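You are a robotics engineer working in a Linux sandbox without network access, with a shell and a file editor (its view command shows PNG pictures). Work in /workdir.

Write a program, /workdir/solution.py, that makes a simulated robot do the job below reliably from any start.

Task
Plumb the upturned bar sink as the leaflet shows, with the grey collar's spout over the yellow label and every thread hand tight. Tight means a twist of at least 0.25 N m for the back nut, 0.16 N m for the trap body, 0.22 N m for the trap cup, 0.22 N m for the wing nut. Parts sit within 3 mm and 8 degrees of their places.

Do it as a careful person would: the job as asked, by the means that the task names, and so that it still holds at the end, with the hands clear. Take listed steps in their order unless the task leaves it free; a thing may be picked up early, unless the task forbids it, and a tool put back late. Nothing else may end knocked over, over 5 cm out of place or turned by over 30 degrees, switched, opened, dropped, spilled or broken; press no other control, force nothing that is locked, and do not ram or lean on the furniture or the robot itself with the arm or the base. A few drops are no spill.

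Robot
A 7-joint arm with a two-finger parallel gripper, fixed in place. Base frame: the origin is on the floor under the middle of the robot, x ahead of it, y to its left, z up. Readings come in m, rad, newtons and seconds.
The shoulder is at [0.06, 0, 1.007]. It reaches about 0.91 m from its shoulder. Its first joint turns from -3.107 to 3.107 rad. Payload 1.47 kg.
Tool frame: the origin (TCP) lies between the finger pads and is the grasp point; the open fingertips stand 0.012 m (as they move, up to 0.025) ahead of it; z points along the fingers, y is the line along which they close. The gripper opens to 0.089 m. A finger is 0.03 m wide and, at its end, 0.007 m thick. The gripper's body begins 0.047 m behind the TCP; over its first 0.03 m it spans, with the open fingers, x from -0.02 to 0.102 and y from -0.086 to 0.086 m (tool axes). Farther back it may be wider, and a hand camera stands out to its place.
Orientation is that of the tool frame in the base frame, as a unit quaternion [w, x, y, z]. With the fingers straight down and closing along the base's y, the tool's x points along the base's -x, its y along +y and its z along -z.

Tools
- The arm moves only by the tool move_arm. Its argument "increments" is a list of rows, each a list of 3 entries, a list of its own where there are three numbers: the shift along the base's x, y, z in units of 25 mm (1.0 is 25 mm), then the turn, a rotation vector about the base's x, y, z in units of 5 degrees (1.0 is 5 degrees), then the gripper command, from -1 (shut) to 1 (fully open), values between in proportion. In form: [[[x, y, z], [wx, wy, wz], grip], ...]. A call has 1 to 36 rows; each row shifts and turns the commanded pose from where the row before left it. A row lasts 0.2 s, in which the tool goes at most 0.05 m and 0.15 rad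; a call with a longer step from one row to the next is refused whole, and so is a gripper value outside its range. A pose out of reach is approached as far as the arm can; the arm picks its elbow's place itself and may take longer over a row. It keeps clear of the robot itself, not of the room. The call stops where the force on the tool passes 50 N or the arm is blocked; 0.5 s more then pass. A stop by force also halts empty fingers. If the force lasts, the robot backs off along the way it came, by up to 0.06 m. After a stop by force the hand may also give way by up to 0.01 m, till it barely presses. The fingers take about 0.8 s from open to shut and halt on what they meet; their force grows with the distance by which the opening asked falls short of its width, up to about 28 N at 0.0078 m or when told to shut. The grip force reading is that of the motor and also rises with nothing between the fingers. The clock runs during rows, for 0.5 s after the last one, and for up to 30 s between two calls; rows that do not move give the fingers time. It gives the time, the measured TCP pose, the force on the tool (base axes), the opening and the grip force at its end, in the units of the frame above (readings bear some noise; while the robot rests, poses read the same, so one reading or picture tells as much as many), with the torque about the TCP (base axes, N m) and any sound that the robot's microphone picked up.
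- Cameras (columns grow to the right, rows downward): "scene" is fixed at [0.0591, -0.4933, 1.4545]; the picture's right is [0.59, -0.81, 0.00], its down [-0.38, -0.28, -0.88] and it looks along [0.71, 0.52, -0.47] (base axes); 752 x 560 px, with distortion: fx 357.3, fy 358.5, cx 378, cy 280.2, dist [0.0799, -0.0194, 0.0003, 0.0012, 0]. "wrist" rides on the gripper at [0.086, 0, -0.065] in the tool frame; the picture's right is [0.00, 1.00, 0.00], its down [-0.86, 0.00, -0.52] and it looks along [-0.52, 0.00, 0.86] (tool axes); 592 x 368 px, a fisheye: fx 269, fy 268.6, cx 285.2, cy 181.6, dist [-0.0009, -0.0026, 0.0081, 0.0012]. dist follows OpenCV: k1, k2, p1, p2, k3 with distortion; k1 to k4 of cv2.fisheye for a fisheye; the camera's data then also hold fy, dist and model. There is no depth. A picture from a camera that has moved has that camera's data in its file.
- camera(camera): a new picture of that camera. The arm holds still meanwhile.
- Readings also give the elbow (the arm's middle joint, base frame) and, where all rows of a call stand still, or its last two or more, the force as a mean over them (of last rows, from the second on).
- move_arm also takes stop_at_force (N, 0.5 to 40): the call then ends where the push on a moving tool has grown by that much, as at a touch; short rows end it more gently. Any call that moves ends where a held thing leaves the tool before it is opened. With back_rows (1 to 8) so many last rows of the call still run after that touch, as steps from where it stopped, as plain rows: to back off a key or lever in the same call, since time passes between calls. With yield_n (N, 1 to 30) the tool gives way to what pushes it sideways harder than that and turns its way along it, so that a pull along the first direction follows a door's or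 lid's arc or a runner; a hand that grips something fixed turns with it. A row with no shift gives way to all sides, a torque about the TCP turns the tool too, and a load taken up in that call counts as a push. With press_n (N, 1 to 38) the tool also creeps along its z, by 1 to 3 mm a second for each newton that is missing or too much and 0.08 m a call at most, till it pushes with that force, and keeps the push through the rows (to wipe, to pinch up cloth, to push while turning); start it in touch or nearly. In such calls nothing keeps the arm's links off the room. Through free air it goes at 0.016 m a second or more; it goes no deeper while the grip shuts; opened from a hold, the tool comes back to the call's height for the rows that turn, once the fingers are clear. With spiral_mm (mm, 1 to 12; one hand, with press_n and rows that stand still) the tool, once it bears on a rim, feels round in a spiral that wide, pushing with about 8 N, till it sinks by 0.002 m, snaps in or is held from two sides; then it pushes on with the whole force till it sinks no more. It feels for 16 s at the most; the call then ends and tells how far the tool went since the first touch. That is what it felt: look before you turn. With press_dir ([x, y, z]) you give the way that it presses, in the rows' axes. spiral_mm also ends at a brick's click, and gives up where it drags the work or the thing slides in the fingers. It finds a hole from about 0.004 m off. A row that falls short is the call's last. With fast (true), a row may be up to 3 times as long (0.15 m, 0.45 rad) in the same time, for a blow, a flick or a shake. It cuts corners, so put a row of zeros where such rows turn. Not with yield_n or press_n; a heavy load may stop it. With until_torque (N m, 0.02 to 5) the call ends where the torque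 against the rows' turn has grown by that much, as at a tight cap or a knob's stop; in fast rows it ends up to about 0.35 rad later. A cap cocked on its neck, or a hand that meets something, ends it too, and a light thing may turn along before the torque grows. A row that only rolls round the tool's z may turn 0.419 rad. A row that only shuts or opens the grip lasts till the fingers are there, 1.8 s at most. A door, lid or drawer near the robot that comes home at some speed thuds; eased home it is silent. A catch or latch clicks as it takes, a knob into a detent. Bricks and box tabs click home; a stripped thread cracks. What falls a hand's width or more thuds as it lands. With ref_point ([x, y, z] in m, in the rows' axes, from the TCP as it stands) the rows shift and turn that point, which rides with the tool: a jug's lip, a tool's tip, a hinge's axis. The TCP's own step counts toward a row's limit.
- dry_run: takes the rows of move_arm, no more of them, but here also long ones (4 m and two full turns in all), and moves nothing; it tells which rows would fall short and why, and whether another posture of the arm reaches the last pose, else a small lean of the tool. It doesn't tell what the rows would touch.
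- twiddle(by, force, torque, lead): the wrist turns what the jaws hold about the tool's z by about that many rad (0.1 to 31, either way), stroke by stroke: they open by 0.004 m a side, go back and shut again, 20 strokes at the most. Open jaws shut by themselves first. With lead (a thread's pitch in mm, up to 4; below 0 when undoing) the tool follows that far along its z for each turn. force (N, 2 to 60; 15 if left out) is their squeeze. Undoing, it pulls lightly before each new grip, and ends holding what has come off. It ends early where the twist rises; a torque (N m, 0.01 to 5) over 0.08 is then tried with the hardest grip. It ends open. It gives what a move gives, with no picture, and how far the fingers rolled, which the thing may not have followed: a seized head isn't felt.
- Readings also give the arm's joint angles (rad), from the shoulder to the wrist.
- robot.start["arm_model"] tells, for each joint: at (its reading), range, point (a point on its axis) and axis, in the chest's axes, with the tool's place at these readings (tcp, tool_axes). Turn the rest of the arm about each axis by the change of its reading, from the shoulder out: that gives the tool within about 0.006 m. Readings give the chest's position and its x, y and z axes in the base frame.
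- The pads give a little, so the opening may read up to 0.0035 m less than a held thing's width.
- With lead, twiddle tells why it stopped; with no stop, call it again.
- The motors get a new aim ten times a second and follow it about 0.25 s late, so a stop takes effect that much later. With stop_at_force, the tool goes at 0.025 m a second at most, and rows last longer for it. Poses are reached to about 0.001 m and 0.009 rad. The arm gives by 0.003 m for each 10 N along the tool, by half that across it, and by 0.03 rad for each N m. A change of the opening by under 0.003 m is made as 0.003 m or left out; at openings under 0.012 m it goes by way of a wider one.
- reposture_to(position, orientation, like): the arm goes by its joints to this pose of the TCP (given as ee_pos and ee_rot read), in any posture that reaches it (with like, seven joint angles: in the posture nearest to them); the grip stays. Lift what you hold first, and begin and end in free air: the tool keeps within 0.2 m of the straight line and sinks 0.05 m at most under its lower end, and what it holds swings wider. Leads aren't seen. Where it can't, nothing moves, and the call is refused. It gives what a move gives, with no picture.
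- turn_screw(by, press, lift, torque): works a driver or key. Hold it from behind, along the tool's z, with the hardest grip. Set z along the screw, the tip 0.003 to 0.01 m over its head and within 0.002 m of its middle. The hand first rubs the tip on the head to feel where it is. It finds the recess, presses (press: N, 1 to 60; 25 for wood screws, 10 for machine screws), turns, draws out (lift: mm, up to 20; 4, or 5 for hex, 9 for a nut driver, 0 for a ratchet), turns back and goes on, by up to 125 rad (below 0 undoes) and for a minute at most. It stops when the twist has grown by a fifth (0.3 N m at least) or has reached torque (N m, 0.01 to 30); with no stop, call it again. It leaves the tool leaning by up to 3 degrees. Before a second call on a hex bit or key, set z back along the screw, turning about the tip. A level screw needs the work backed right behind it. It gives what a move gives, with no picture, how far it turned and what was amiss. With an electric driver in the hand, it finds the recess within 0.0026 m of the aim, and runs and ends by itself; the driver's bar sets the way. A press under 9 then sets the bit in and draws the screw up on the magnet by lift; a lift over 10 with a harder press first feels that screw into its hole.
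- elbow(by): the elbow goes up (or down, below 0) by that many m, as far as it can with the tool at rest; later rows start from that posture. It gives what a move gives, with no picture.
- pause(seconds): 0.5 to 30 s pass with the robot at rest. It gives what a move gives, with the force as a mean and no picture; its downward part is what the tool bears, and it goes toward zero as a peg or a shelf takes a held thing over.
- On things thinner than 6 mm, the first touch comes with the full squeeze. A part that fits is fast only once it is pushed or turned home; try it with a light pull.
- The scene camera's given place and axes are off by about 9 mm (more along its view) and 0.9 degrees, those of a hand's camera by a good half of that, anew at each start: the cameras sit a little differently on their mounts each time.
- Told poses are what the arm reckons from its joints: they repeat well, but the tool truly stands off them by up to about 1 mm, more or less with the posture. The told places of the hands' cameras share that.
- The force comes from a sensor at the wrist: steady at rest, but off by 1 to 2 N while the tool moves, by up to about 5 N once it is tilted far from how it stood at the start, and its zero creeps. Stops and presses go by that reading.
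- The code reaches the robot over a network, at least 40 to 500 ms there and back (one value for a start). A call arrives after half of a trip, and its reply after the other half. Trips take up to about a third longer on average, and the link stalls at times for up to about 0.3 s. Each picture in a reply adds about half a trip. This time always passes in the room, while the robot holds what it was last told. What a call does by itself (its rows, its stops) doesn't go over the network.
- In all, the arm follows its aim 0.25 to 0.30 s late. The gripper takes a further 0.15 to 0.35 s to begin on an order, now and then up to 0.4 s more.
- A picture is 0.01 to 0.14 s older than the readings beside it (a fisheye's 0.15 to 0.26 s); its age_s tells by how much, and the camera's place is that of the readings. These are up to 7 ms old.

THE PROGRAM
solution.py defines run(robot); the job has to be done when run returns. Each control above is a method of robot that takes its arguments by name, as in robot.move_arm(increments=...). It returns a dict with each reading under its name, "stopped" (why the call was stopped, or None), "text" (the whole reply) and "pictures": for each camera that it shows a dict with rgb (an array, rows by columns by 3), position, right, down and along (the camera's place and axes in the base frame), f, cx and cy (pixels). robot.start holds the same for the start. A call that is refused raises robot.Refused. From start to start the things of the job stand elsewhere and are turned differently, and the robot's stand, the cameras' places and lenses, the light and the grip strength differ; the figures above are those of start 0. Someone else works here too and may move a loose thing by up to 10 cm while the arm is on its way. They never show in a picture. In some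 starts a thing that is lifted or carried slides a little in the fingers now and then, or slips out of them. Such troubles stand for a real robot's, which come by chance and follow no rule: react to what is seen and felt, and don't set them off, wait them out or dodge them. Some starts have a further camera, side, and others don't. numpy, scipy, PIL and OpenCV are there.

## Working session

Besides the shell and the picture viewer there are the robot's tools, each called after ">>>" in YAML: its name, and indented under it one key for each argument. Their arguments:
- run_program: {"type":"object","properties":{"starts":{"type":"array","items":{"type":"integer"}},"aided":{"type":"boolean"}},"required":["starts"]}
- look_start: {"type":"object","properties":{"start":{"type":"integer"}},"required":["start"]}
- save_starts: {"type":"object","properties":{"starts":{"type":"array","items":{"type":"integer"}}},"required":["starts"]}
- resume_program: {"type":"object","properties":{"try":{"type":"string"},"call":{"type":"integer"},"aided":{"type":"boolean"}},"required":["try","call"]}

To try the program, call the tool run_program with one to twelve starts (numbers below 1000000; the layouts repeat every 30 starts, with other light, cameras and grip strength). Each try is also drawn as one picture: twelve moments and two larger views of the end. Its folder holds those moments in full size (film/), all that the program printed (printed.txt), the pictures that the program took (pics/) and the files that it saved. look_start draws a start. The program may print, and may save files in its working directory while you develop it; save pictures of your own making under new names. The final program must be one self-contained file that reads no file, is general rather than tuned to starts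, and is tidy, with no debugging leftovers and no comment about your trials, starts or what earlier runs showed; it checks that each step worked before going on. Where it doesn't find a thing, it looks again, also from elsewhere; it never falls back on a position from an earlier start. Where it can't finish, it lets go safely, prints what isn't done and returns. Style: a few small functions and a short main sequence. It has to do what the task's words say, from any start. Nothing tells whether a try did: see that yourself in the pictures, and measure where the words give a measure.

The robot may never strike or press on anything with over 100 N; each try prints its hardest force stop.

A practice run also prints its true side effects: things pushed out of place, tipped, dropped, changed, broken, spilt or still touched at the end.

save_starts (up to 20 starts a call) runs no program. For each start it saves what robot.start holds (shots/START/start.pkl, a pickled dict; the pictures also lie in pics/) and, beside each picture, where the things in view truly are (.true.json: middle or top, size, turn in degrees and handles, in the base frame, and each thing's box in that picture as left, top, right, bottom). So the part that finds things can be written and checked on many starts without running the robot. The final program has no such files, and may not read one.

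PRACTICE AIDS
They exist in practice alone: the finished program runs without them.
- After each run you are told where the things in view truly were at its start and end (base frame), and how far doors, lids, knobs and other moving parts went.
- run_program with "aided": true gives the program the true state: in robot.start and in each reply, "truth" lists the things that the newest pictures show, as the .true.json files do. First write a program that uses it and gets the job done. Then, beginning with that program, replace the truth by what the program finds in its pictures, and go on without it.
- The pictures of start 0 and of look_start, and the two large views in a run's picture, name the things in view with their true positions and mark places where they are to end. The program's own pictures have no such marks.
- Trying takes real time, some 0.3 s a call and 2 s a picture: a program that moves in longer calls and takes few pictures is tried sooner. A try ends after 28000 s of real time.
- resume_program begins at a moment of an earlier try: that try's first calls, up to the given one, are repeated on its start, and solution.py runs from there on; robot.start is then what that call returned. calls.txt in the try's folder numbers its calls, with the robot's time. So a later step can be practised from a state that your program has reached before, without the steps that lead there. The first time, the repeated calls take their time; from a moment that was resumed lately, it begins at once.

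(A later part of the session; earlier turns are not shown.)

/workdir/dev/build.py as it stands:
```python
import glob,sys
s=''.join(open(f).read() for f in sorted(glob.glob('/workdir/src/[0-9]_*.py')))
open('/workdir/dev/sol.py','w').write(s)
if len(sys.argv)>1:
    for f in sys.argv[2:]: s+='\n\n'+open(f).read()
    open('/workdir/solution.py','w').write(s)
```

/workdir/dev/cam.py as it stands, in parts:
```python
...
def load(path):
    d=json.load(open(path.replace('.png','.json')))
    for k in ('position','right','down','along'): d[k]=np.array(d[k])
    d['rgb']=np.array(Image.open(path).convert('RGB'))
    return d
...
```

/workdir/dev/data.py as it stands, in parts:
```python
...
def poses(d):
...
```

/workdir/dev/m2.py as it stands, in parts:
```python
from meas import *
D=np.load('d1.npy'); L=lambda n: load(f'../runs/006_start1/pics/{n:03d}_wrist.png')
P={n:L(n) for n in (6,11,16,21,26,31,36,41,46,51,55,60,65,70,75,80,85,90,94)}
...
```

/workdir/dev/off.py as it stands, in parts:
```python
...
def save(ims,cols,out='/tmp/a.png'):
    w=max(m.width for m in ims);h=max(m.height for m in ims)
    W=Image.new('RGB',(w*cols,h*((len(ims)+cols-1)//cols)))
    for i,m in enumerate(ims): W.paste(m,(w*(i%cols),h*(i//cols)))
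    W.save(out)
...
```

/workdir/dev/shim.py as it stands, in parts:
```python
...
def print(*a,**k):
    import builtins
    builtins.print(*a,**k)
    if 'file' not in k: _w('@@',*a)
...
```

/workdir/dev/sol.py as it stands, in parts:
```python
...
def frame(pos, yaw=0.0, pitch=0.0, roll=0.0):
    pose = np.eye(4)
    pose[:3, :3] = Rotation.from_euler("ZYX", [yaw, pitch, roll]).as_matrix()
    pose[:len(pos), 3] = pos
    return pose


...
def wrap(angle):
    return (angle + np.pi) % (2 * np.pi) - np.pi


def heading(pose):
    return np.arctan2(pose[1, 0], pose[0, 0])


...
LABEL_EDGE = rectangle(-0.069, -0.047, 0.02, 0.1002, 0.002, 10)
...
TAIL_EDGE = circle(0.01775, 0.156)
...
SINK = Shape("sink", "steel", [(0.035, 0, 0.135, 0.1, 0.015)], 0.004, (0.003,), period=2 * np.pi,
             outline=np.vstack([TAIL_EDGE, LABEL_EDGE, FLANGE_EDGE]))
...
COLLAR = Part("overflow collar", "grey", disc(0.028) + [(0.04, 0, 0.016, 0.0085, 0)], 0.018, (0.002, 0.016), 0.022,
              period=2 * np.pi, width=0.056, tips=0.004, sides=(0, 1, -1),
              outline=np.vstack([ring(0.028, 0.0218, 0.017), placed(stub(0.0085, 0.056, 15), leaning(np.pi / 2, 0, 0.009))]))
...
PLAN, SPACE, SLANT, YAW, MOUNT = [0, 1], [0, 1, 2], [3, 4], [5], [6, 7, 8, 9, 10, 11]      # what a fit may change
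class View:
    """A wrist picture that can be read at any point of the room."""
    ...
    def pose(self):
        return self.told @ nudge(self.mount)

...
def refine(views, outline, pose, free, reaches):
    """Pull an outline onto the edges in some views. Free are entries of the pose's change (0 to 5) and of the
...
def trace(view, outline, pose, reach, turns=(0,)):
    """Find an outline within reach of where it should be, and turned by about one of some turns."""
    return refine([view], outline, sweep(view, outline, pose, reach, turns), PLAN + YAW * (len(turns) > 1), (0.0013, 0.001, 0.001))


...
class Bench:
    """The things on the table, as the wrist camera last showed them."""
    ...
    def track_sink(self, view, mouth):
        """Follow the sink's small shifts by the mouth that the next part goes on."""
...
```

View /tmp/a.png

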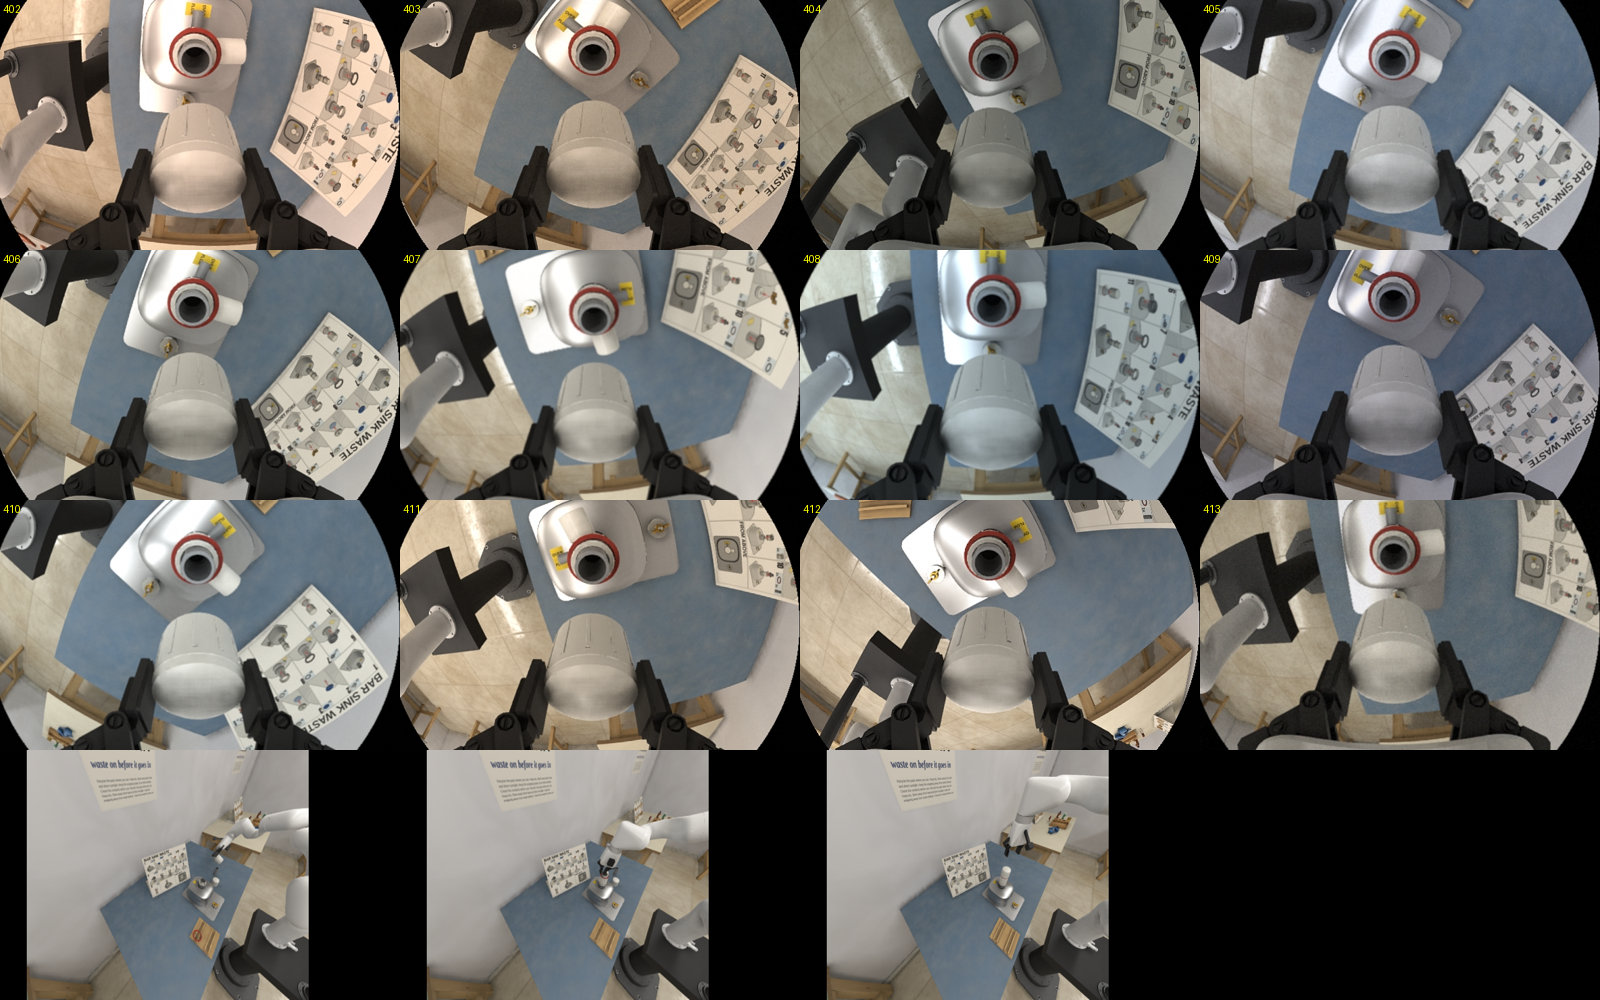

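>>> run_program:
  starts: [414,415,416,417,418,419,420,421,422]

```text
start 414: the program ran to its end; ended at 1433 s after 848 calls; force stops 0; side effects: none; picture: runs/069_start414/film.png
truly, at the start (base frame, m): bar sink middle [0.495, 0.125, 0.818], turned -90.0 degrees; black gasket middle [0.395, 0.429, 0.758], turned -92.0 degrees; overflow collar middle [0.725, 0.239, 0.749], turned 69.0 degrees; black gasket middle [0.392, 0.353, 0.758], turned -92.0 degrees; dip tube middle [0.689, -0.157, 0.777], turned 7.0 degrees; red seal middle [0.471, 0.426, 0.758], turned -92.0 degrees; blue washer middle [0.468, 0.35, 0.758], turned -92.0 degrees; clamp disc middle [0.69, 0.077, 0.744], turned -68.0 degrees; back nut middle [0.745, 0.43, 0.746], turned 62.0 degrees; trap body middle [0.597, -0.083, 0.765], turned 178.0 degrees; trap cup middle [0.577, -0.23, 0.768], turned -125.0 degrees; wing nut middle [0.677, 0.004, 0.75], turned -83.0 degrees; seal rest middle [0.432, 0.389, 0.748], turned -92.0 degrees
truly, at the end (base frame, m): bar sink middle [0.496, 0.126, 0.818], turned -90.0 degrees; black gasket middle [0.496, 0.161, 0.865], turned 135.0 degrees; overflow collar middle [0.495, 0.174, 0.854], turned -89.0 degrees; black gasket middle [0.496, 0.161, 0.842], turned 129.0 degrees; red seal middle [0.496, 0.162, 0.942], turned 82.0 degrees; clamp disc middle [0.496, 0.016, 0.752], turned -175.0 degrees; back nut middle [0.496, 0.161, 0.874], turned -82.0 degrees; trap body middle [0.511, 0.16, 0.919], turned -91.0 degrees; trap cup middle [0.496, 0.161, 0.973], turned -41.0 degrees; wing nut middle [0.496, 0.016, 0.767], turned -73.0 degrees; seal rest middle [0.432, 0.389, 0.748], turned -92.0 degrees
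All parts are fitted.

start 415: the program ran to its end; ended at 1654 s after 873 calls; force stops 0; side effects: none; picture: runs/069_start415/film.png
truly, at the start (base frame, m): bar sink middle [0.577, 0.195, 0.818], turned -90.0 degrees; black gasket middle [0.519, 0.479, 0.758], turned -70.0 degrees; overflow collar middle [0.775, 0.222, 0.749], turned 85.0 degrees; black gasket middle [0.545, 0.408, 0.758], turned -70.0 degrees; dip tube middle [0.75, 0.092, 0.777], turned 147.0 degrees; red seal middle [0.59, 0.505, 0.758], turned -70.0 degrees; blue washer middle [0.616, 0.433, 0.758], turned -70.0 degrees; clamp disc middle [0.525, -0.127, 0.744], turned -19.0 degrees; back nut middle [0.754, 0.366, 0.746], turned -127.0 degrees; trap body middle [0.715, -0.087, 0.765], turned 81.0 degrees; trap cup middle [0.5, -0.007, 0.768], turned 94.0 degrees; wing nut middle [0.588, -0.037, 0.75], turned 134.0 degrees; seal rest middle [0.568, 0.456, 0.748], turned -70.0 degrees
truly, at the end (base frame, m): bar sink middle [0.576, 0.194, 0.818], turned -90.0 degrees; black gasket middle [0.577, 0.229, 0.842], turned 99.0 degrees; overflow collar middle [0.577, 0.243, 0.854], turned -91.0 degrees; black gasket middle [0.577, 0.23, 0.865], turned 100.0 degrees; red seal middle [0.578, 0.229, 0.942], turned 95.0 degrees; clamp disc middle [0.576, 0.085, 0.752], turned -94.0 degrees; back nut middle [0.577, 0.229, 0.874], turned -129.0 degrees; trap body middle [0.592, 0.229, 0.919], turned -91.0 degrees; trap cup middle [0.577, 0.229, 0.973], turned 143.0 degrees; wing nut middle [0.576, 0.084, 0.767], turned 104.0 degrees; seal rest middle [0.567, 0.456, 0.748], turned -70.0 degrees
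All parts are fitted.

start 416: the program ran to its end; ended at 1740 s after 836 calls; force stops 0; side effects: none; picture: runs/069_start416/film.png
truly, at the start (base frame, m): bar sink middle [0.451, 0.3, 0.818], turned -86.0 degrees; black gasket middle [0.379, 0.628, 0.758], turned -99.0 degrees; overflow collar middle [0.594, 0.598, 0.749], turned -1.0 degrees; black gasket middle [0.366, 0.553, 0.758], turned -99.0 degrees; dip tube middle [0.662, 0.235, 0.777], turned 93.0 degrees; red seal middle [0.454, 0.616, 0.758], turned -99.0 degrees; blue washer middle [0.441, 0.541, 0.758], turned -99.0 degrees; clamp disc middle [0.433, 0.057, 0.744], turned 101.0 degrees; back nut middle [0.698, 0.489, 0.746], turned -91.0 degrees; trap body middle [0.551, 0.046, 0.765], turned -42.0 degrees; trap cup middle [0.525, -0.087, 0.768], turned 41.0 degrees; wing nut middle [0.352, 0.053, 0.75], turned 107.0 degrees
truly, at the end (base frame, m): bar sink middle [0.451, 0.3, 0.818], turned -86.0 degrees; black gasket middle [0.449, 0.335, 0.865], turned 116.0 degrees; overflow collar middle [0.447, 0.349, 0.854], turned -84.0 degrees; black gasket middle [0.449, 0.335, 0.842], turned 117.0 degrees; dip tube middle [0.448, 0.334, 0.944], turned -154.0 degrees; red seal middle [0.448, 0.334, 0.942], turned -175.0 degrees; blue washer middle [0.458, 0.19, 0.746], turned 94.0 degrees; clamp disc middle [0.458, 0.19, 0.752], turned 6.0 degrees; back nut middle [0.448, 0.334, 0.874], turned 100.0 degrees; trap body middle [0.464, 0.336, 0.919], turned -85.0 degrees; trap cup middle [0.448, 0.334, 0.973], turned 146.0 degrees; wing nut middle [0.458, 0.19, 0.767], turned -63.0 degrees
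All parts are fitted.

start 417: the program ran to its end; ended at 1588 s after 872 calls; force stops 0; side effects: none; picture: runs/069_start417/film.png
truly, at the start (base frame, m): bar sink middle [0.537, 0.201, 0.818], turned -90.0 degrees; black gasket middle [0.488, 0.48, 0.758], turned -90.0 degrees; overflow collar middle [0.799, 0.404, 0.749], turned 12.0 degrees; black gasket middle [0.488, 0.404, 0.758], turned -90.0 degrees; dip tube middle [0.387, 0.011, 0.777], turned -35.0 degrees; red seal middle [0.564, 0.48, 0.758], turned -90.0 degrees; blue washer middle [0.564, 0.404, 0.758], turned -90.0 degrees; clamp disc middle [0.52, -0.063, 0.744], turned 81.0 degrees; back nut middle [0.684, 0.537, 0.746], turned 180.0 degrees; trap body middle [0.646, -0.075, 0.765], turned 109.0 degrees; trap cup middle [0.434, -0.087, 0.768], turned -31.0 degrees; wing nut middle [0.672, 0.014, 0.75], turned 80.0 degrees; seal rest middle [0.526, 0.442, 0.748], turned -90.0 degrees
truly, at the end (base frame, m): bar sink middle [0.537, 0.201, 0.818], turned -90.0 degrees; black gasket middle [0.537, 0.237, 0.842], turned 94.0 degrees; overflow collar middle [0.536, 0.25, 0.854], turned -89.0 degrees; black gasket middle [0.537, 0.236, 0.865], turned 100.0 degrees; dip tube middle [0.537, 0.236, 0.944], turned 10.0 degrees; red seal middle [0.538, 0.236, 0.942], turned 82.0 degrees; blue washer middle [0.537, 0.092, 0.746], turned 89.0 degrees; clamp disc middle [0.537, 0.092, 0.752], turned -2.0 degrees; back nut middle [0.537, 0.236, 0.874], turned 30.0 degrees; trap body middle [0.552, 0.236, 0.919], turned -90.0 degrees; trap cup middle [0.537, 0.236, 0.973], turned 21.0 degrees; wing nut middle [0.537, 0.091, 0.767], turned -67.0 degrees; seal rest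 middle [0.526, 0.442, 0.748], turned -90.0 degrees; waste leaflet middle [0.852, 0.124, 0.873], turned -82.0 degrees
trap cup: it is not where it was seen
All parts are fitted.

start 418: the program ran to its end; ended at 1651 s after 823 calls; force stops 0; side effects: none; picture: runs/069_start418/film.png
truly, at the start (base frame, m): bar sink middle [0.587, 0.123, 0.818], turned -91.0 degrees; black gasket middle [0.53, 0.493, 0.758], turned -107.0 degrees; overflow collar middle [0.781, 0.04, 0.749], turned -112.0 degrees; black gasket middle [0.508, 0.421, 0.758], turned -107.0 degrees; dip tube middle [0.41, 0.033, 0.777], turned 149.0 degrees; red seal middle [0.603, 0.472, 0.758], turned -107.0 degrees; blue washer middle [0.581, 0.399, 0.758], turned -107.0 degrees; clamp disc middle [0.618, -0.22, 0.744], turned 143.0 degrees; back nut middle [0.798, 0.266, 0.746], turned 141.0 degrees; trap body middle [0.465, -0.166, 0.765], turned 119.0 degrees; trap cup middle [0.772, -0.073, 0.768], turned 47.0 degrees; wing nut middle [0.488, -0.065, 0.75], turned 2.0 degrees
truly, at the end (base frame, m): bar sink middle [0.587, 0.123, 0.818], turned -91.0 degrees; black gasket middle [0.588, 0.158, 0.865], turned 90.0 degrees; overflow collar middle [0.588, 0.172, 0.854], turned -91.0 degrees; black gasket middle [0.587, 0.158, 0.842], turned 125.0 degrees; dip tube middle [0.588, 0.158, 0.944], turned -173.0 degrees; red seal middle [0.589, 0.158, 0.942], turned 83.0 degrees; clamp disc middle [0.585, 0.014, 0.752], turned 73.0 degrees; back nut middle [0.588, 0.158, 0.874], turned -64.0 degrees; trap body middle [0.603, 0.158, 0.919], turned -91.0 degrees; trap cup middle [0.588, 0.158, 0.973], turned 101.0 degrees; wing nut middle [0.585, 0.013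, 0.767], turned -77.0 degrees
All parts are fitted.

start 419: the program ran to its end; ended at 1547 s after 866 calls; force stops 0; side effects: none; picture: runs/069_start419/film.png
truly, at the start (base frame, m): bar sink middle [0.577, 0.095, 0.818], turned -90.0 degrees; black gasket middle [0.507, 0.413, 0.758], turned -98.0 degrees; overflow collar middle [0.803, 0.403, 0.749], turned 172.0 degrees; black gasket middle [0.497, 0.338, 0.758], turned -98.0 degrees; dip tube middle [0.449, -0.151, 0.777], turned 167.0 degrees; red seal middle [0.583, 0.403, 0.758], turned -98.0 degrees; blue washer middle [0.573, 0.328, 0.758], turned -98.0 degrees; clamp disc middle [0.602, -0.21, 0.744], turned -152.0 degrees; back nut middle [0.799, 0.19, 0.746], turned -49.0 degrees; trap body middle [0.774, 0.01, 0.765], turned 103.0 degrees; trap cup middle [0.687, -0.218, 0.768], turned -81.0 degrees; wing nut middle [0.418, 0.153, 0.75], turned 129.0 degrees
truly, at the end (base frame, m): bar sink middle [0.578, 0.095, 0.818], turned -90.0 degrees; black gasket middle [0.578, 0.129, 0.865], turned 125.0 degrees; overflow collar middle [0.578, 0.144, 0.854], turned -90.0 degrees; black gasket middle [0.578, 0.129, 0.842], turned 124.0 degrees; red seal middle [0.578, 0.13, 0.942], turned 89.0 degrees; clamp disc middle [0.578, -0.015, 0.752], turned 137.0 degrees; back nut middle [0.578, 0.13, 0.874], turned -46.0 degrees; trap body middle [0.593, 0.13, 0.919], turned -91.0 degrees; trap cup middle [0.578, 0.13, 0.973], turned 42.0 degrees; wing nut middle [0.577, -0.015, 0.767], turned -75.0 degrees; seal rest middle [0.54, 0.37, 0.748], turned -98.0 degrees
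All parts are fitted.

start 420: the program ran to its end; ended at 1862 s after 898 calls; force stops 0; side effects: none; picture: runs/069_start420/film.png
truly, at the start (base frame, m): bar sink middle [0.669, 0.109, 0.818], turned 85.0 degrees; black gasket middle [0.462, 0.439, 0.758], turned -86.0 degrees; overflow collar middle [0.688, 0.331, 0.749], turned -160.0 degrees; black gasket middle [0.468, 0.363, 0.758], turned -86.0 degrees; dip tube middle [0.599, -0.136, 0.777], turned 4.0 degrees; red seal middle [0.538, 0.445, 0.758], turned -86.0 degrees; blue washer middle [0.543, 0.369, 0.758], turned -86.0 degrees; clamp disc middle [0.66, -0.232, 0.744], turned -144.0 degrees; back nut middle [0.677, 0.454, 0.746], turned 168.0 degrees; trap body middle [0.706, -0.114, 0.765], turned 11.0 degrees; trap cup middle [0.507, -0.146, 0.768], turned 95.0 degrees; wing nut middle [0.483, -0.233, 0.75], turned 23.0 degrees
truly, at the end (base frame, m): bar sink middle [0.669, 0.108, 0.818], turned 85.0 degrees; black gasket middle [0.667, 0.073, 0.865], turned 110.0 degrees; overflow collar middle [0.665, 0.059, 0.854], turned 84.0 degrees; black gasket middle [0.667, 0.073, 0.842], turned 113.0 degrees; dip tube middle [0.666, 0.073, 0.944], turned 87.0 degrees; red seal middle [0.666, 0.073, 0.942], turned 109.0 degrees; blue washer middle [0.679, 0.217, 0.746], turned -97.0 degrees; clamp disc middle [0.678, 0.217, 0.752], turned -16.0 degrees; back nut middle [0.666, 0.073, 0.874], turned 27.0 degrees; trap body middle [0.65, 0.074, 0.919], turned 86.0 degrees; trap cup middle [0.666, 0.073, 0.973], turned 133.0 degrees; wing nut middle [0.678, 0.217, 0.767], turned -78.0 degrees
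trap cup: the fingers did not close on it
All parts are fitted.

start 421: the program ran to its end; ended at 1614 s after 932 calls; force stops 0; side effects: none; picture: runs/069_start421/film.png
truly, at the start (base frame, m): bar sink middle [0.474, 0.238, 0.818], turned -89.0 degrees; black gasket middle [0.402, 0.537, 0.758], turned -91.0 degrees; overflow collar middle [0.52, 0.653, 0.749], turned -38.0 degrees; black gasket middle [0.4, 0.461, 0.758], turned -91.0 degrees; dip tube middle [0.329, 0.042, 0.777], turned -28.0 degrees; red seal middle [0.478, 0.535, 0.758], turned -91.0 degrees; blue washer middle [0.476, 0.459, 0.758], turned -91.0 degrees; clamp disc middle [0.608, -0.094, 0.744], turned -147.0 degrees; back nut middle [0.41, 0.627, 0.746], turned -99.0 degrees; trap body middle [0.653, 0.155, 0.765], turned -93.0 degrees; trap cup middle [0.782, 0.008, 0.768], turned 150.0 degrees; wing nut middle [0.479, -0.048, 0.75], turned 82.0 degrees; seal rest middle [0.439, 0.498, 0.748], turned -91.0 degrees
truly, at the end (base frame, m): bar sink middle [0.474, 0.238, 0.818], turned -89.0 degrees; black gasket middle [0.474, 0.273, 0.865], turned 98.0 degrees; overflow collar middle [0.473, 0.286, 0.854], turned -91.0 degrees; black gasket middle [0.473, 0.273, 0.842], turned 96.0 degrees; dip tube middle [0.473, 0.273, 0.944], turned 21.0 degrees; red seal middle [0.474, 0.274, 0.942], turned 98.0 degrees; clamp disc middle [0.476, 0.128, 0.752], turned 135.0 degrees; back nut middle [0.473, 0.273, 0.874], turned -90.0 degrees; trap body middle [0.489, 0.273, 0.919], turned -90.0 degrees; trap cup middle [0.473, 0.273, 0.973], turned -168.0 degrees; wing nut middle [0.476, 0.128, 0.767], turned 106.0 degrees; seal rest middle [0.439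, 0.498, 0.748], turned -91.0 degrees
overflow collar: it is not where it was seen
All parts are fitted.

start 422: the program ran to its end; ended at 1398 s after 836 calls; force stops 0; side effects: none; picture: runs/069_start422/film.png
truly, at the start (base frame, m): bar sink middle [0.501, 0.09, 0.818], turned 87.0 degrees; black gasket middle [0.408, 0.419, 0.758], turned -102.0 degrees; overflow collar middle [0.541, 0.532, 0.749], turned -22.0 degrees; black gasket middle [0.392, 0.345, 0.758], turned -102.0 degrees; dip tube middle [0.334, -0.092, 0.777], turned 163.0 degrees; red seal middle [0.482, 0.404, 0.758], turned -102.0 degrees; blue washer middle [0.467, 0.329, 0.758], turned -102.0 degrees; clamp disc middle [0.392, -0.16, 0.744], turned 9.0 degrees; back nut middle [0.575, 0.403, 0.746], turned -177.0 degrees; trap body middle [0.495, -0.285, 0.765], turned -48.0 degrees; trap cup middle [0.498, -0.154, 0.768], turned 141.0 degrees; wing nut middle [0.329, 0.22, 0.75], turned 54.0 degrees; seal rest middle [0.437, 0.374, 0.748], turned -102.0 degrees
truly, at the end (base frame, m): bar sink middle [0.5, 0.089, 0.818], turned 87.0 degrees; black gasket middle [0.498, 0.054, 0.865], turned 113.0 degrees; overflow collar middle [0.498, 0.041, 0.854], turned 88.0 degrees; black gasket middle [0.498, 0.054, 0.842], turned 112.0 degrees; dip tube middle [0.498, 0.053, 0.944], turned -145.0 degrees; red seal middle [0.499, 0.054, 0.942], turned 71.0 degrees; blue washer middle [0.506, 0.199, 0.746], turned -95.0 degrees; clamp disc middle [0.506, 0.198, 0.752], turned 123.0 degrees; back nut middle [0.498, 0.054, 0.874], turned 80.0 degrees; trap body middle [0.482, 0.055, 0.919], turned 88.0 degrees; trap cup middle [0.498, 0.054, 0.973],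 turned -134.0 degrees; wing nut middle [0.505, 0.199, 0.767], turned 103.0 degrees; waste leaflet middle [0.772, 0.156, 0.873], turned -94.0 degrees
wing nut: the fingers did not close on it
All parts are fitted.
```

>>> run_program:
  starts: [423,424,425,426,427,428,429,430,431]

```text
start 423: the program ran to its end; ended at 1761 s after 944 calls; force stops 0; side effects: none; picture: runs/070_start423/film.png
truly, at the start (base frame, m): bar sink middle [0.527, 0.145, 0.818], turned -90.0 degrees; black gasket middle [0.437, 0.473, 0.758], turned -116.0 degrees; overflow collar middle [0.708, 0.349, 0.749], turned -48.0 degrees; black gasket middle [0.404, 0.405, 0.758], turned -116.0 degrees; dip tube middle [0.56, -0.072, 0.777], turned -10.0 degrees; red seal middle [0.505, 0.44, 0.758], turned -116.0 degrees; blue washer middle [0.473, 0.372, 0.758], turned -116.0 degrees; clamp disc middle [0.724, -0.095, 0.744], turned 132.0 degrees; back nut middle [0.35, 0.249, 0.746], turned 161.0 degrees; trap body middle [0.733, 0.086, 0.765], turned 14.0 degrees; trap cup middle [0.457, -0.198, 0.768], turned 111.0 degrees; wing nut middle [0.355, 0.078, 0.75], turned -19.0 degrees; seal rest middle [0.455, 0.423, 0.748], turned -116.0 degrees
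truly, at the end (base frame, m): bar sink middle [0.527, 0.145, 0.818], turned -90.0 degrees; black gasket middle [0.527, 0.18, 0.865], turned 94.0 degrees; overflow collar middle [0.527, 0.195, 0.854], turned -92.0 degrees; black gasket middle [0.527, 0.181, 0.842], turned 128.0 degrees; red seal middle [0.525, 0.18, 0.942], turned 87.0 degrees; clamp disc middle [0.526, 0.035, 0.752], turned -5.0 degrees; back nut middle [0.527, 0.18, 0.874], turned 101.0 degrees; trap body middle [0.542, 0.18, 0.919], turned -91.0 degrees; trap cup middle [0.527, 0.18, 0.973], turned 165.0 degrees; wing nut middle [0.526, 0.035, 0.767], turned -77.0 degrees
clamp disc: the fingers did not close on it
trap cup: it sits askew in the fingers
All parts are fitted.

start 424: the program ran to its end; ended at 1643 s after 860 calls; force stops 0; side effects: none; picture: runs/070_start424/film.png
truly, at the start (base frame, m): bar sink middle [0.51, 0.199, 0.818], turned -88.0 degrees; black gasket middle [0.417, 0.499, 0.758], turned -97.0 degrees; overflow collar middle [0.456, 0.591, 0.749], turned -11.0 degrees; black gasket middle [0.408, 0.423, 0.758], turned -97.0 degrees; dip tube middle [0.637, -0.029, 0.777], turned -100.0 degrees; red seal middle [0.492, 0.49, 0.758], turned -97.0 degrees; blue washer middle [0.483, 0.414, 0.758], turned -97.0 degrees; clamp disc middle [0.69, 0.066, 0.744], turned -111.0 degrees; back nut middle [0.594, 0.494, 0.746], turned 178.0 degrees; trap body middle [0.472, -0.033, 0.765], turned 178.0 degrees; trap cup middle [0.374, -0.112, 0.768], turned -178.0 degrees; wing nut middle [0.586, -0.07, 0.75], turned 115.0 degrees
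truly, at the end (base frame, m): bar sink middle [0.51, 0.197, 0.818], turned -88.0 degrees; black gasket middle [0.508, 0.232, 0.865], turned 99.0 degrees; overflow collar middle [0.509, 0.246, 0.854], turned -88.0 degrees; black gasket middle [0.509, 0.233, 0.842], turned 134.0 degrees; red seal middle [0.51, 0.232, 0.942], turned 91.0 degrees; clamp disc middle [0.513, 0.088, 0.752], turned 155.0 degrees; back nut middle [0.509, 0.232, 0.874], turned -158.0 degrees; trap body middle [0.524, 0.233, 0.919], turned -88.0 degrees; trap cup middle [0.509, 0.232, 0.973], turned -108.0 degrees; wing nut middle [0.513, 0.087, 0.767], turned 111.0 degrees; seal rest middle [0.45, 0.456, 0.748], turned -97.0 degrees
All parts are fitted.

start 425: the program ran to its end; ended at 1431 s after 850 calls; force stops 0; side effects: none; picture: runs/070_start425/film.png
truly, at the start (base frame, m): bar sink middle [0.482, 0.12, 0.818], turned -90.0 degrees; black gasket middle [0.371, 0.468, 0.758], turned -86.0 degrees; overflow collar middle [0.555, 0.413, 0.749], turned 117.0 degrees; black gasket middle [0.377, 0.392, 0.758], turned -86.0 degrees; dip tube middle [0.681, 0.148, 0.777], turned 128.0 degrees; red seal middle [0.447, 0.474, 0.758], turned -86.0 degrees; blue washer middle [0.453, 0.398, 0.758], turned -86.0 degrees; clamp disc middle [0.649, -0.109, 0.744], turned -94.0 degrees; back nut middle [0.589, 0.547, 0.746], turned -132.0 degrees; trap body middle [0.507, -0.175, 0.765], turned -113.0 degrees; trap cup middle [0.353, -0.127, 0.768], turned -174.0 degrees; wing nut middle [0.324, 0.047, 0.75], turned -100.0 degrees; seal rest middle [0.412, 0.433, 0.748], turned -86.0 degrees
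truly, at the end (base frame, m): bar sink middle [0.483, 0.12, 0.818], turned -90.0 degrees; black gasket middle [0.482, 0.156, 0.865], turned 116.0 degrees; overflow collar middle [0.482, 0.169, 0.854], turned -84.0 degrees; black gasket middle [0.482, 0.155, 0.842], turned 118.0 degrees; dip tube middle [0.483, 0.155, 0.944], turned -134.0 degrees; red seal middle [0.484, 0.156, 0.942], turned 87.0 degrees; blue washer middle [0.484, 0.01, 0.746], turned 89.0 degrees; clamp disc middle [0.483, 0.01, 0.752], turned -39.0 degrees; back nut middle [0.483, 0.155, 0.874], turned 69.0 degrees; trap body middle [0.499, 0.155, 0.919], turned -90.0 degrees; trap cup middle [0.483, 0.155, 0.973], turned -113.0 degrees; wing nut middle [0.483, 0.01, 0.767], turned 114.0 degrees
clamp disc: the fingers did not close on it
All parts are fitted.

start 426: the program ran to its end; ended at 1362 s after 811 calls; force stops 0; side effects: none; picture: runs/070_start426/film.png
truly, at the start (base frame, m): bar sink middle [0.616, 0.073, 0.818], turned 94.0 degrees; black gasket middle [0.542, 0.385, 0.758], turned -100.0 degrees; overflow collar middle [0.743, 0.331, 0.749], turned -142.0 degrees; black gasket middle [0.529, 0.311, 0.758], turned -100.0 degrees; dip tube middle [0.689, -0.233, 0.777], turned -48.0 degrees; red seal middle [0.616, 0.372, 0.758], turned -100.0 degrees; blue washer middle [0.603, 0.298, 0.758], turned -100.0 degrees; clamp disc middle [0.587, -0.261, 0.744], turned -141.0 degrees; back nut middle [0.418, 0.268, 0.746], turned 56.0 degrees; trap body middle [0.492, -0.207, 0.765], turned -82.0 degrees; trap cup middle [0.669, -0.151, 0.768], turned -130.0 degrees; wing nut middle [0.44, 0.054, 0.75], turned 112.0 degrees; seal rest middle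 [0.573, 0.342, 0.748], turned -100.0 degrees
truly, at the end (base frame, m): bar sink middle [0.616, 0.071, 0.818], turned 94.0 degrees; black gasket middle [0.619, 0.037, 0.865], turned 107.0 degrees; overflow collar middle [0.619, 0.023, 0.854], turned 92.0 degrees; black gasket middle [0.619, 0.036, 0.842], turned 110.0 degrees; dip tube middle [0.619, 0.036, 0.944], turned 71.0 degrees; red seal middle [0.62, 0.037, 0.942], turned 68.0 degrees; clamp disc middle [0.61, 0.181, 0.752], turned -21.0 degrees; back nut middle [0.618, 0.037, 0.874], turned -68.0 degrees; trap body middle [0.603, 0.035, 0.919], turned 94.0 degrees; trap cup middle [0.618, 0.037, 0.973], turned -22.0 degrees; wing nut middle [0.61, 0.181, 0.767], turned -67.0 degrees
All parts are fitted.

start 427: the program ran to its end; ended at 1556 s after 867 calls; force stops 0; side effects: none; picture: runs/070_start427/film.png
truly, at the start (base frame, m): bar sink middle [0.546, 0.181, 0.818], turned -2.0 degrees; black gasket middle [0.395, 0.435, 0.758], turned -92.0 degrees; overflow collar middle [0.615, 0.513, 0.749], turned -114.0 degrees; black gasket middle [0.393, 0.359, 0.758], turned -92.0 degrees; dip tube middle [0.502, -0.013, 0.777], turned -2.0 degrees; red seal middle [0.471, 0.433, 0.758], turned -92.0 degrees; blue washer middle [0.469, 0.357, 0.758], turned -92.0 degrees; clamp disc middle [0.345, 0.07, 0.744], turned 172.0 degrees; back nut middle [0.489, 0.544, 0.746], turned 178.0 degrees; trap body middle [0.493, -0.112, 0.765], turned 169.0 degrees; trap cup middle [0.586, -0.245, 0.768], turned 27.0 degrees; wing nut middle [0.697, -0.092, 0.75], turned -59.0 degrees; seal rest middle [0.432, 0.396, 0.748], turned -92.0 degrees
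truly, at the end (base frame, m): bar sink middle [0.546, 0.181, 0.818], turned -2.0 degrees; black gasket middle [0.512, 0.183, 0.865], turned 137.0 degrees; overflow collar middle [0.498, 0.183, 0.854], turned -1.0 degrees; black gasket middle [0.512, 0.182, 0.842], turned 144.0 degrees; dip tube middle [0.511, 0.182, 0.944], turned 78.0 degrees; red seal middle [0.512, 0.182, 0.942], turned 99.0 degrees; blue washer middle [0.657, 0.179, 0.746], turned 176.0 degrees; clamp disc middle [0.656, 0.178, 0.752], turned 133.0 degrees; back nut middle [0.511, 0.182, 0.874], turned 75.0 degrees; trap body middle [0.511, 0.198, 0.919], turned 0.0 degrees; trap cup middle [0.511, 0.182, 0.973], turned 132.0 degrees; wing nut middle [0.656, 0.178, 0.767], turned 23.0 degrees; seal rest middle [0.432, 0.396, 0.748], turned -92.0 degrees
clamp disc: it does not go down over its place
All parts are fitted.

start 428: the program ran to its end; ended at 1635 s after 780 calls; force stops 0; side effects: none; picture: runs/070_start428/film.png
truly, at the start (base frame, m): bar sink middle [0.454, 0.063, 0.818], turned -167.0 degrees; black gasket middle [0.376, 0.346, 0.758], turned -73.0 degrees; overflow collar middle [0.632, 0.299, 0.749], turned 40.0 degrees; black gasket middle [0.399, 0.273, 0.758], turned -73.0 degrees; dip tube middle [0.696, -0.173, 0.777], turned -43.0 degrees; red seal middle [0.449, 0.369, 0.758], turned -73.0 degrees; blue washer middle [0.471, 0.296, 0.758], turned -73.0 degrees; clamp disc middle [0.679, 0.008, 0.744], turned -151.0 degrees; back nut middle [0.715, 0.448, 0.746], turned -3.0 degrees; trap body middle [0.458, -0.172, 0.765], turned -108.0 degrees; trap cup middle [0.574, -0.154, 0.768], turned 168.0 degrees; wing nut middle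 [0.535, -0.288, 0.75], turned 146.0 degrees
truly, at the end (base frame, m): bar sink middle [0.454, 0.063, 0.818], turned -168.0 degrees; black gasket middle [0.488, 0.071, 0.842], turned 121.0 degrees; overflow collar middle [0.501, 0.074, 0.854], turned -167.0 degrees; black gasket middle [0.488, 0.072, 0.865], turned 114.0 degrees; clamp disc middle [0.347, 0.039, 0.752], turned 47.0 degrees; back nut middle [0.488, 0.071, 0.874], turned -160.0 degrees; trap body middle [0.491, 0.055, 0.919], turned -168.0 degrees; trap cup middle [0.488, 0.071, 0.973], turned -74.0 degrees; wing nut middle [0.346, 0.039, 0.767], turned -149.0 degrees
All parts are fitted.

start 429: the program ran to its end; ended at 1350 s after 789 calls; force stops 0; side effects: none; picture: runs/070_start429/film.png
truly, at the start (base frame, m): bar sink middle [0.49, 0.124, 0.818], turned 1.0 degrees; black gasket middle [0.427, 0.387, 0.758], turned -90.0 degrees; overflow collar middle [0.69, 0.356, 0.749], turned 37.0 degrees; black gasket middle [0.427, 0.311, 0.758], turned -90.0 degrees; dip tube middle [0.654, -0.179, 0.777], turned -134.0 degrees; red seal middle [0.503, 0.387, 0.758], turned -90.0 degrees; blue washer middle [0.503, 0.311, 0.758], turned -90.0 degrees; clamp disc middle [0.499, -0.304, 0.744], turned -172.0 degrees; back nut middle [0.39, 0.504, 0.746], turned -68.0 degrees; trap body middle [0.467, -0.108, 0.765], turned -56.0 degrees; trap cup middle [0.608, -0.064, 0.768], turned -152.0 degrees; wing nut middle [0.385, -0.252, 0.75], turned -75.0 degrees
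truly, at the end (base frame, m): bar sink middle [0.49, 0.124, 0.818], turned 1.0 degrees; black gasket middle [0.456, 0.123, 0.865], turned 92.0 degrees; overflow collar middle [0.442, 0.122, 0.854], turned 2.0 degrees; black gasket middle [0.456, 0.123, 0.842], turned 95.0 degrees; dip tube middle [0.455, 0.123, 0.944], turned -4.0 degrees; red seal middle [0.456, 0.123, 0.942], turned 88.0 degrees; clamp disc middle [0.6, 0.126, 0.752], turned -134.0 degrees; back nut middle [0.455, 0.123, 0.874], turned 179.0 degrees; trap body middle [0.455, 0.139, 0.919], turned 1.0 degrees; trap cup middle [0.455, 0.123, 0.973], turned -36.0 degrees; wing nut middle [0.6, 0.126, 0.767], turned 19.0 degrees; seal rest middle [0.465, 0.349, 0.748], turned -90.0 degrees
All parts are fitted.

start 430: the program ran to its end; ended at 1389 s after 795 calls; force stops 0; side effects: none; picture: runs/070_start430/film.png
truly, at the start (base frame, m): bar sink middle [0.498, 0.193, 0.818], turned 179.0 degrees; black gasket middle [0.379, 0.477, 0.758], turned -96.0 degrees; overflow collar middle [0.583, 0.412, 0.749], turned -154.0 degrees; black gasket middle [0.371, 0.401, 0.758], turned -96.0 degrees; dip tube middle [0.611, -0.004, 0.777], turned 110.0 degrees; red seal middle [0.454, 0.469, 0.758], turned -96.0 degrees; blue washer middle [0.447, 0.393, 0.758], turned -96.0 degrees; clamp disc middle [0.585, -0.087, 0.744], turned 107.0 degrees; back nut middle [0.651, 0.513, 0.746], turned -156.0 degrees; trap body middle [0.32, -0.007, 0.765], turned -24.0 degrees; trap cup middle [0.351, -0.127, 0.768], turned 167.0 degrees; wing nut middle [0.637, -0.177, 0.75], turned -49.0 degrees
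truly, at the end (base frame, m): bar sink middle [0.499, 0.192, 0.818], turned 179.0 degrees; black gasket middle [0.534, 0.192, 0.865], turned 123.0 degrees; overflow collar middle [0.548, 0.191, 0.854], turned 179.0 degrees; black gasket middle [0.533, 0.192, 0.842], turned 125.0 degrees; dip tube middle [0.534, 0.192, 0.944], turned -133.0 degrees; red seal middle [0.535, 0.191, 0.942], turned 86.0 degrees; blue washer middle [0.388, 0.194, 0.746], turned -3.0 degrees; clamp disc middle [0.389, 0.193, 0.752], turned -101.0 degrees; back nut middle [0.534, 0.191, 0.874], turned 172.0 degrees; trap body middle [0.534, 0.176, 0.919], turned 180.0 degrees; trap cup middle [0.534, 0.191, 0.973], turned -125.0 degrees; wing nut middle [0.389, 0.194, 0.767], turned 19.0 degrees; waste leaflet middle [0.839, 0.082, 0.873], turned -109.0 degrees
wing nut: it is not where it was seen
All parts are fitted.

start 431: the program ran to its end; ended at 1343 s after 794 calls; force stops 0; side effects: none; picture: runs/070_start431/film.png
truly, at the start (base frame, m): bar sink middle [0.532, 0.154, 0.818], turned -87.0 degrees; black gasket middle [0.485, 0.478, 0.758], turned -85.0 degrees; overflow collar middle [0.736, 0.042, 0.749], turned -61.0 degrees; black gasket middle [0.491, 0.402, 0.758], turned -85.0 degrees; dip tube middle [0.676, -0.066, 0.777], turned 176.0 degrees; red seal middle [0.561, 0.484, 0.758], turned -85.0 degrees; blue washer middle [0.567, 0.408, 0.758], turned -85.0 degrees; clamp disc middle [0.597, -0.052, 0.744], turned 131.0 degrees; back nut middle [0.728, 0.357, 0.746], turned 176.0 degrees; trap body middle [0.404, -0.079, 0.765], turned -95.0 degrees; trap cup middle [0.391, -0.204, 0.768], turned -100.0 degrees; wing nut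 middle [0.463, -0.267, 0.75], turned -107.0 degrees
truly, at the end (base frame, m): bar sink middle [0.531, 0.154, 0.818], turned -86.0 degrees; black gasket middle [0.529, 0.189, 0.865], turned 94.0 degrees; overflow collar middle [0.527, 0.203, 0.854], turned -86.0 degrees; black gasket middle [0.53, 0.189, 0.842], turned 91.0 degrees; dip tube middle [0.529, 0.189, 0.944], turned -59.0 degrees; red seal middle [0.529, 0.19, 0.942], turned 89.0 degrees; clamp disc middle [0.539, 0.044, 0.752], turned 27.0 degrees; back nut middle [0.529, 0.189, 0.874], turned -151.0 degrees; trap body middle [0.544, 0.19, 0.919], turned -85.0 degrees; trap cup middle [0.529, 0.189, 0.973], turned -24.0 degrees; wing nut middle [0.538, 0.044, 0.767], turned -75.0 degrees
All parts are fitted.
```

```bash
cd /workdir; ls runs/070_start425/pics | grep wrist.png | tr '\n' ' ' | sed 's/_wrist.png//g'; python3 - <<'E'
import glob
from PIL import Image, ImageDraw
fs=sorted(glob.glob('runs/070_start425/pics/*wrist.png'))
fs=fs[-42:-18]
S=Image.new('RGB',(6*266,4*166))
for i,f in enumerate(fs):
    im=Image.open(f).convert('RGB').resize((266,166)); ImageDraw.Draw(im).text((3,3),f.split('/')[-1][:3],fill='yellow'); S.paste(im,(i%6*266,i//6*166))
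S.save('/tmp/a.png')
E
```

```text
000 003 007 010 014 017 021 024 028 031 035 039 042 047 052 069 084 086 101 103 106 112 128 131 134 138 141 145 148 152 154 156 165 176 188 202 204 216 232 244 246 366 386 406 414 416 418 426 444 456 460 469 473 493 512 523 525 527 534 565 579 589 636 638 640 645 670 682 692 746 767 784 792 794 796 803 815 823 831 833 835 839 851 861 
```

View /tmp/a.png

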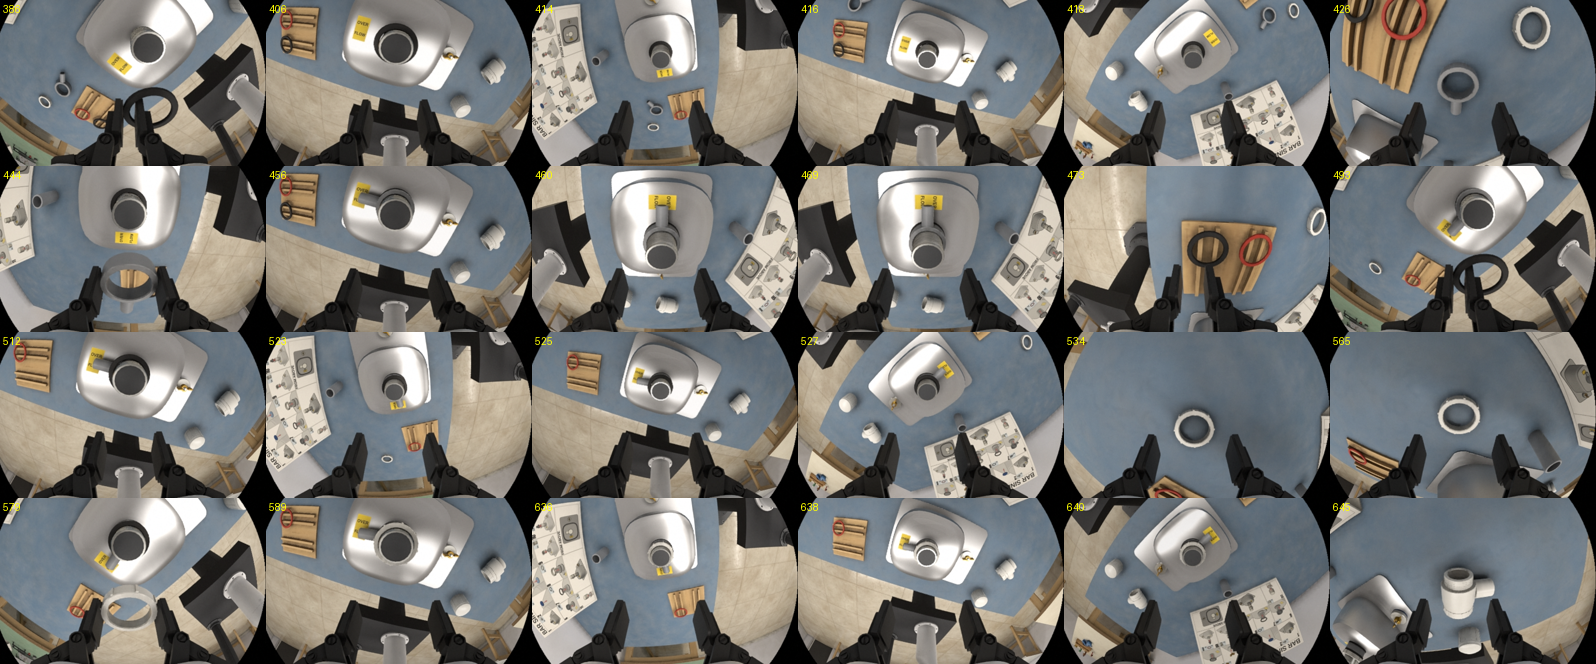

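```bash
cd /workdir; python3 dev/build.py; cd dev; cat > t40.py <<'E'
import json,glob,sys,numpy as np
from PIL import Image, ImageDraw
import sol
from sol import *
sol.note=lambda *a,**k:None
d='/workdir/runs/070_start425/pics/'
mount=np.zeros(6)
def V(n):
    p=json.load(open(f'{d}{n:03d}_wrist.json')); p['rgb']=np.array(Image.open(f'{d}{n:03d}_wrist.png').convert('RGB')); return View(p,mount)
sink=frame((0.482,0.155,0.74),-np.pi/2)
views=[V(n) for n in (28,31,35,39,42,47)]
marks=np.vstack([TAIL_EDGE,LABEL_EDGE])
seen=np.concatenate([trace(v,marks,sink,0.03)[0][:2,3] for v in views]); terms=np.vstack([np.c_[np.eye(2),-v.pose[:2,:2]] for v in views])
sink[:2,3],mount[:2]=np.split(np.linalg.lstsq(terms,seen,rcond=None)[0],2)
sink,sh=refine(views,marks,sink,PLAN+YAW+MOUNT,(0.006,0.004,0.002)); sink=refine(views,SINK.outline,sink,PLAN+YAW+MOUNT,(0.004,0.002,0.0012))[0]
print(sink[:2,3],np.degrees(heading(sink)),sh)
class B: pass
b=B(); b.poses={SINK:sink}
for n in (386,406,444,456): Bench.track_sink(b,V(n),TAIL_EDGE); print(n,b.poses[SINK][:2,3].round(4),np.degrees(heading(b.poses[SINK])).round(1))
sink=b.poses[SINK]
for n in (456,460,469,493,512,525,527,579,589,638,640):
    p,s=trace(V(n),COLLAR.outline,frame((*sink[:2,3],0.845),heading(sink)+3.16),0.003,np.arange(-0.5,0.5,0.03))
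    print(n,(1000*(p-sink)[:2,3]).round(1),np.degrees(wrap(heading(p)-heading(sink)-np.pi)).round(1),round(s,2))
S=Image.new('RGB',(1200,400))
for i,n in enumerate((460,469,527)): S.paste(Image.fromarray(V(n).picture['rgb']).crop((200,40,380,220) if n<500 else (200,30,380,210)).resize((400,400),Image.BICUBIC),(400*i,0))
S.save('/tmp/a.png')
E
python3 t40.py
```

```text
[0.48211848 0.1547609 ] -89.67989124796075 0.915
386 [0.4819 0.1552] -90.0
406 [0.4818 0.1548] -89.9
444 [0.482  0.1551] -89.9
456 [0.4819 0.1547] -89.9
456 [-1.1 -1. ] -1.1 0.42
460 [0.3 0.1] 0.6 0.48
469 [-0.1  0. ] 0.5 0.48
493 [ 0.8 -0.6] 1.5 0.39
512 [-0.6 -1. ] -0.5 0.4
525 [-1.8  0.4] 2.3 0.46
527 [0.6 1.5] 6.1 0.4
579 [1.5 3.6] 7.3 0.3
589 [-0.   0.3] 5.8 0.4
638 [-1.4  1. ] 2.9 0.4
640 [2.3 0.3] 3.1 0.42
```

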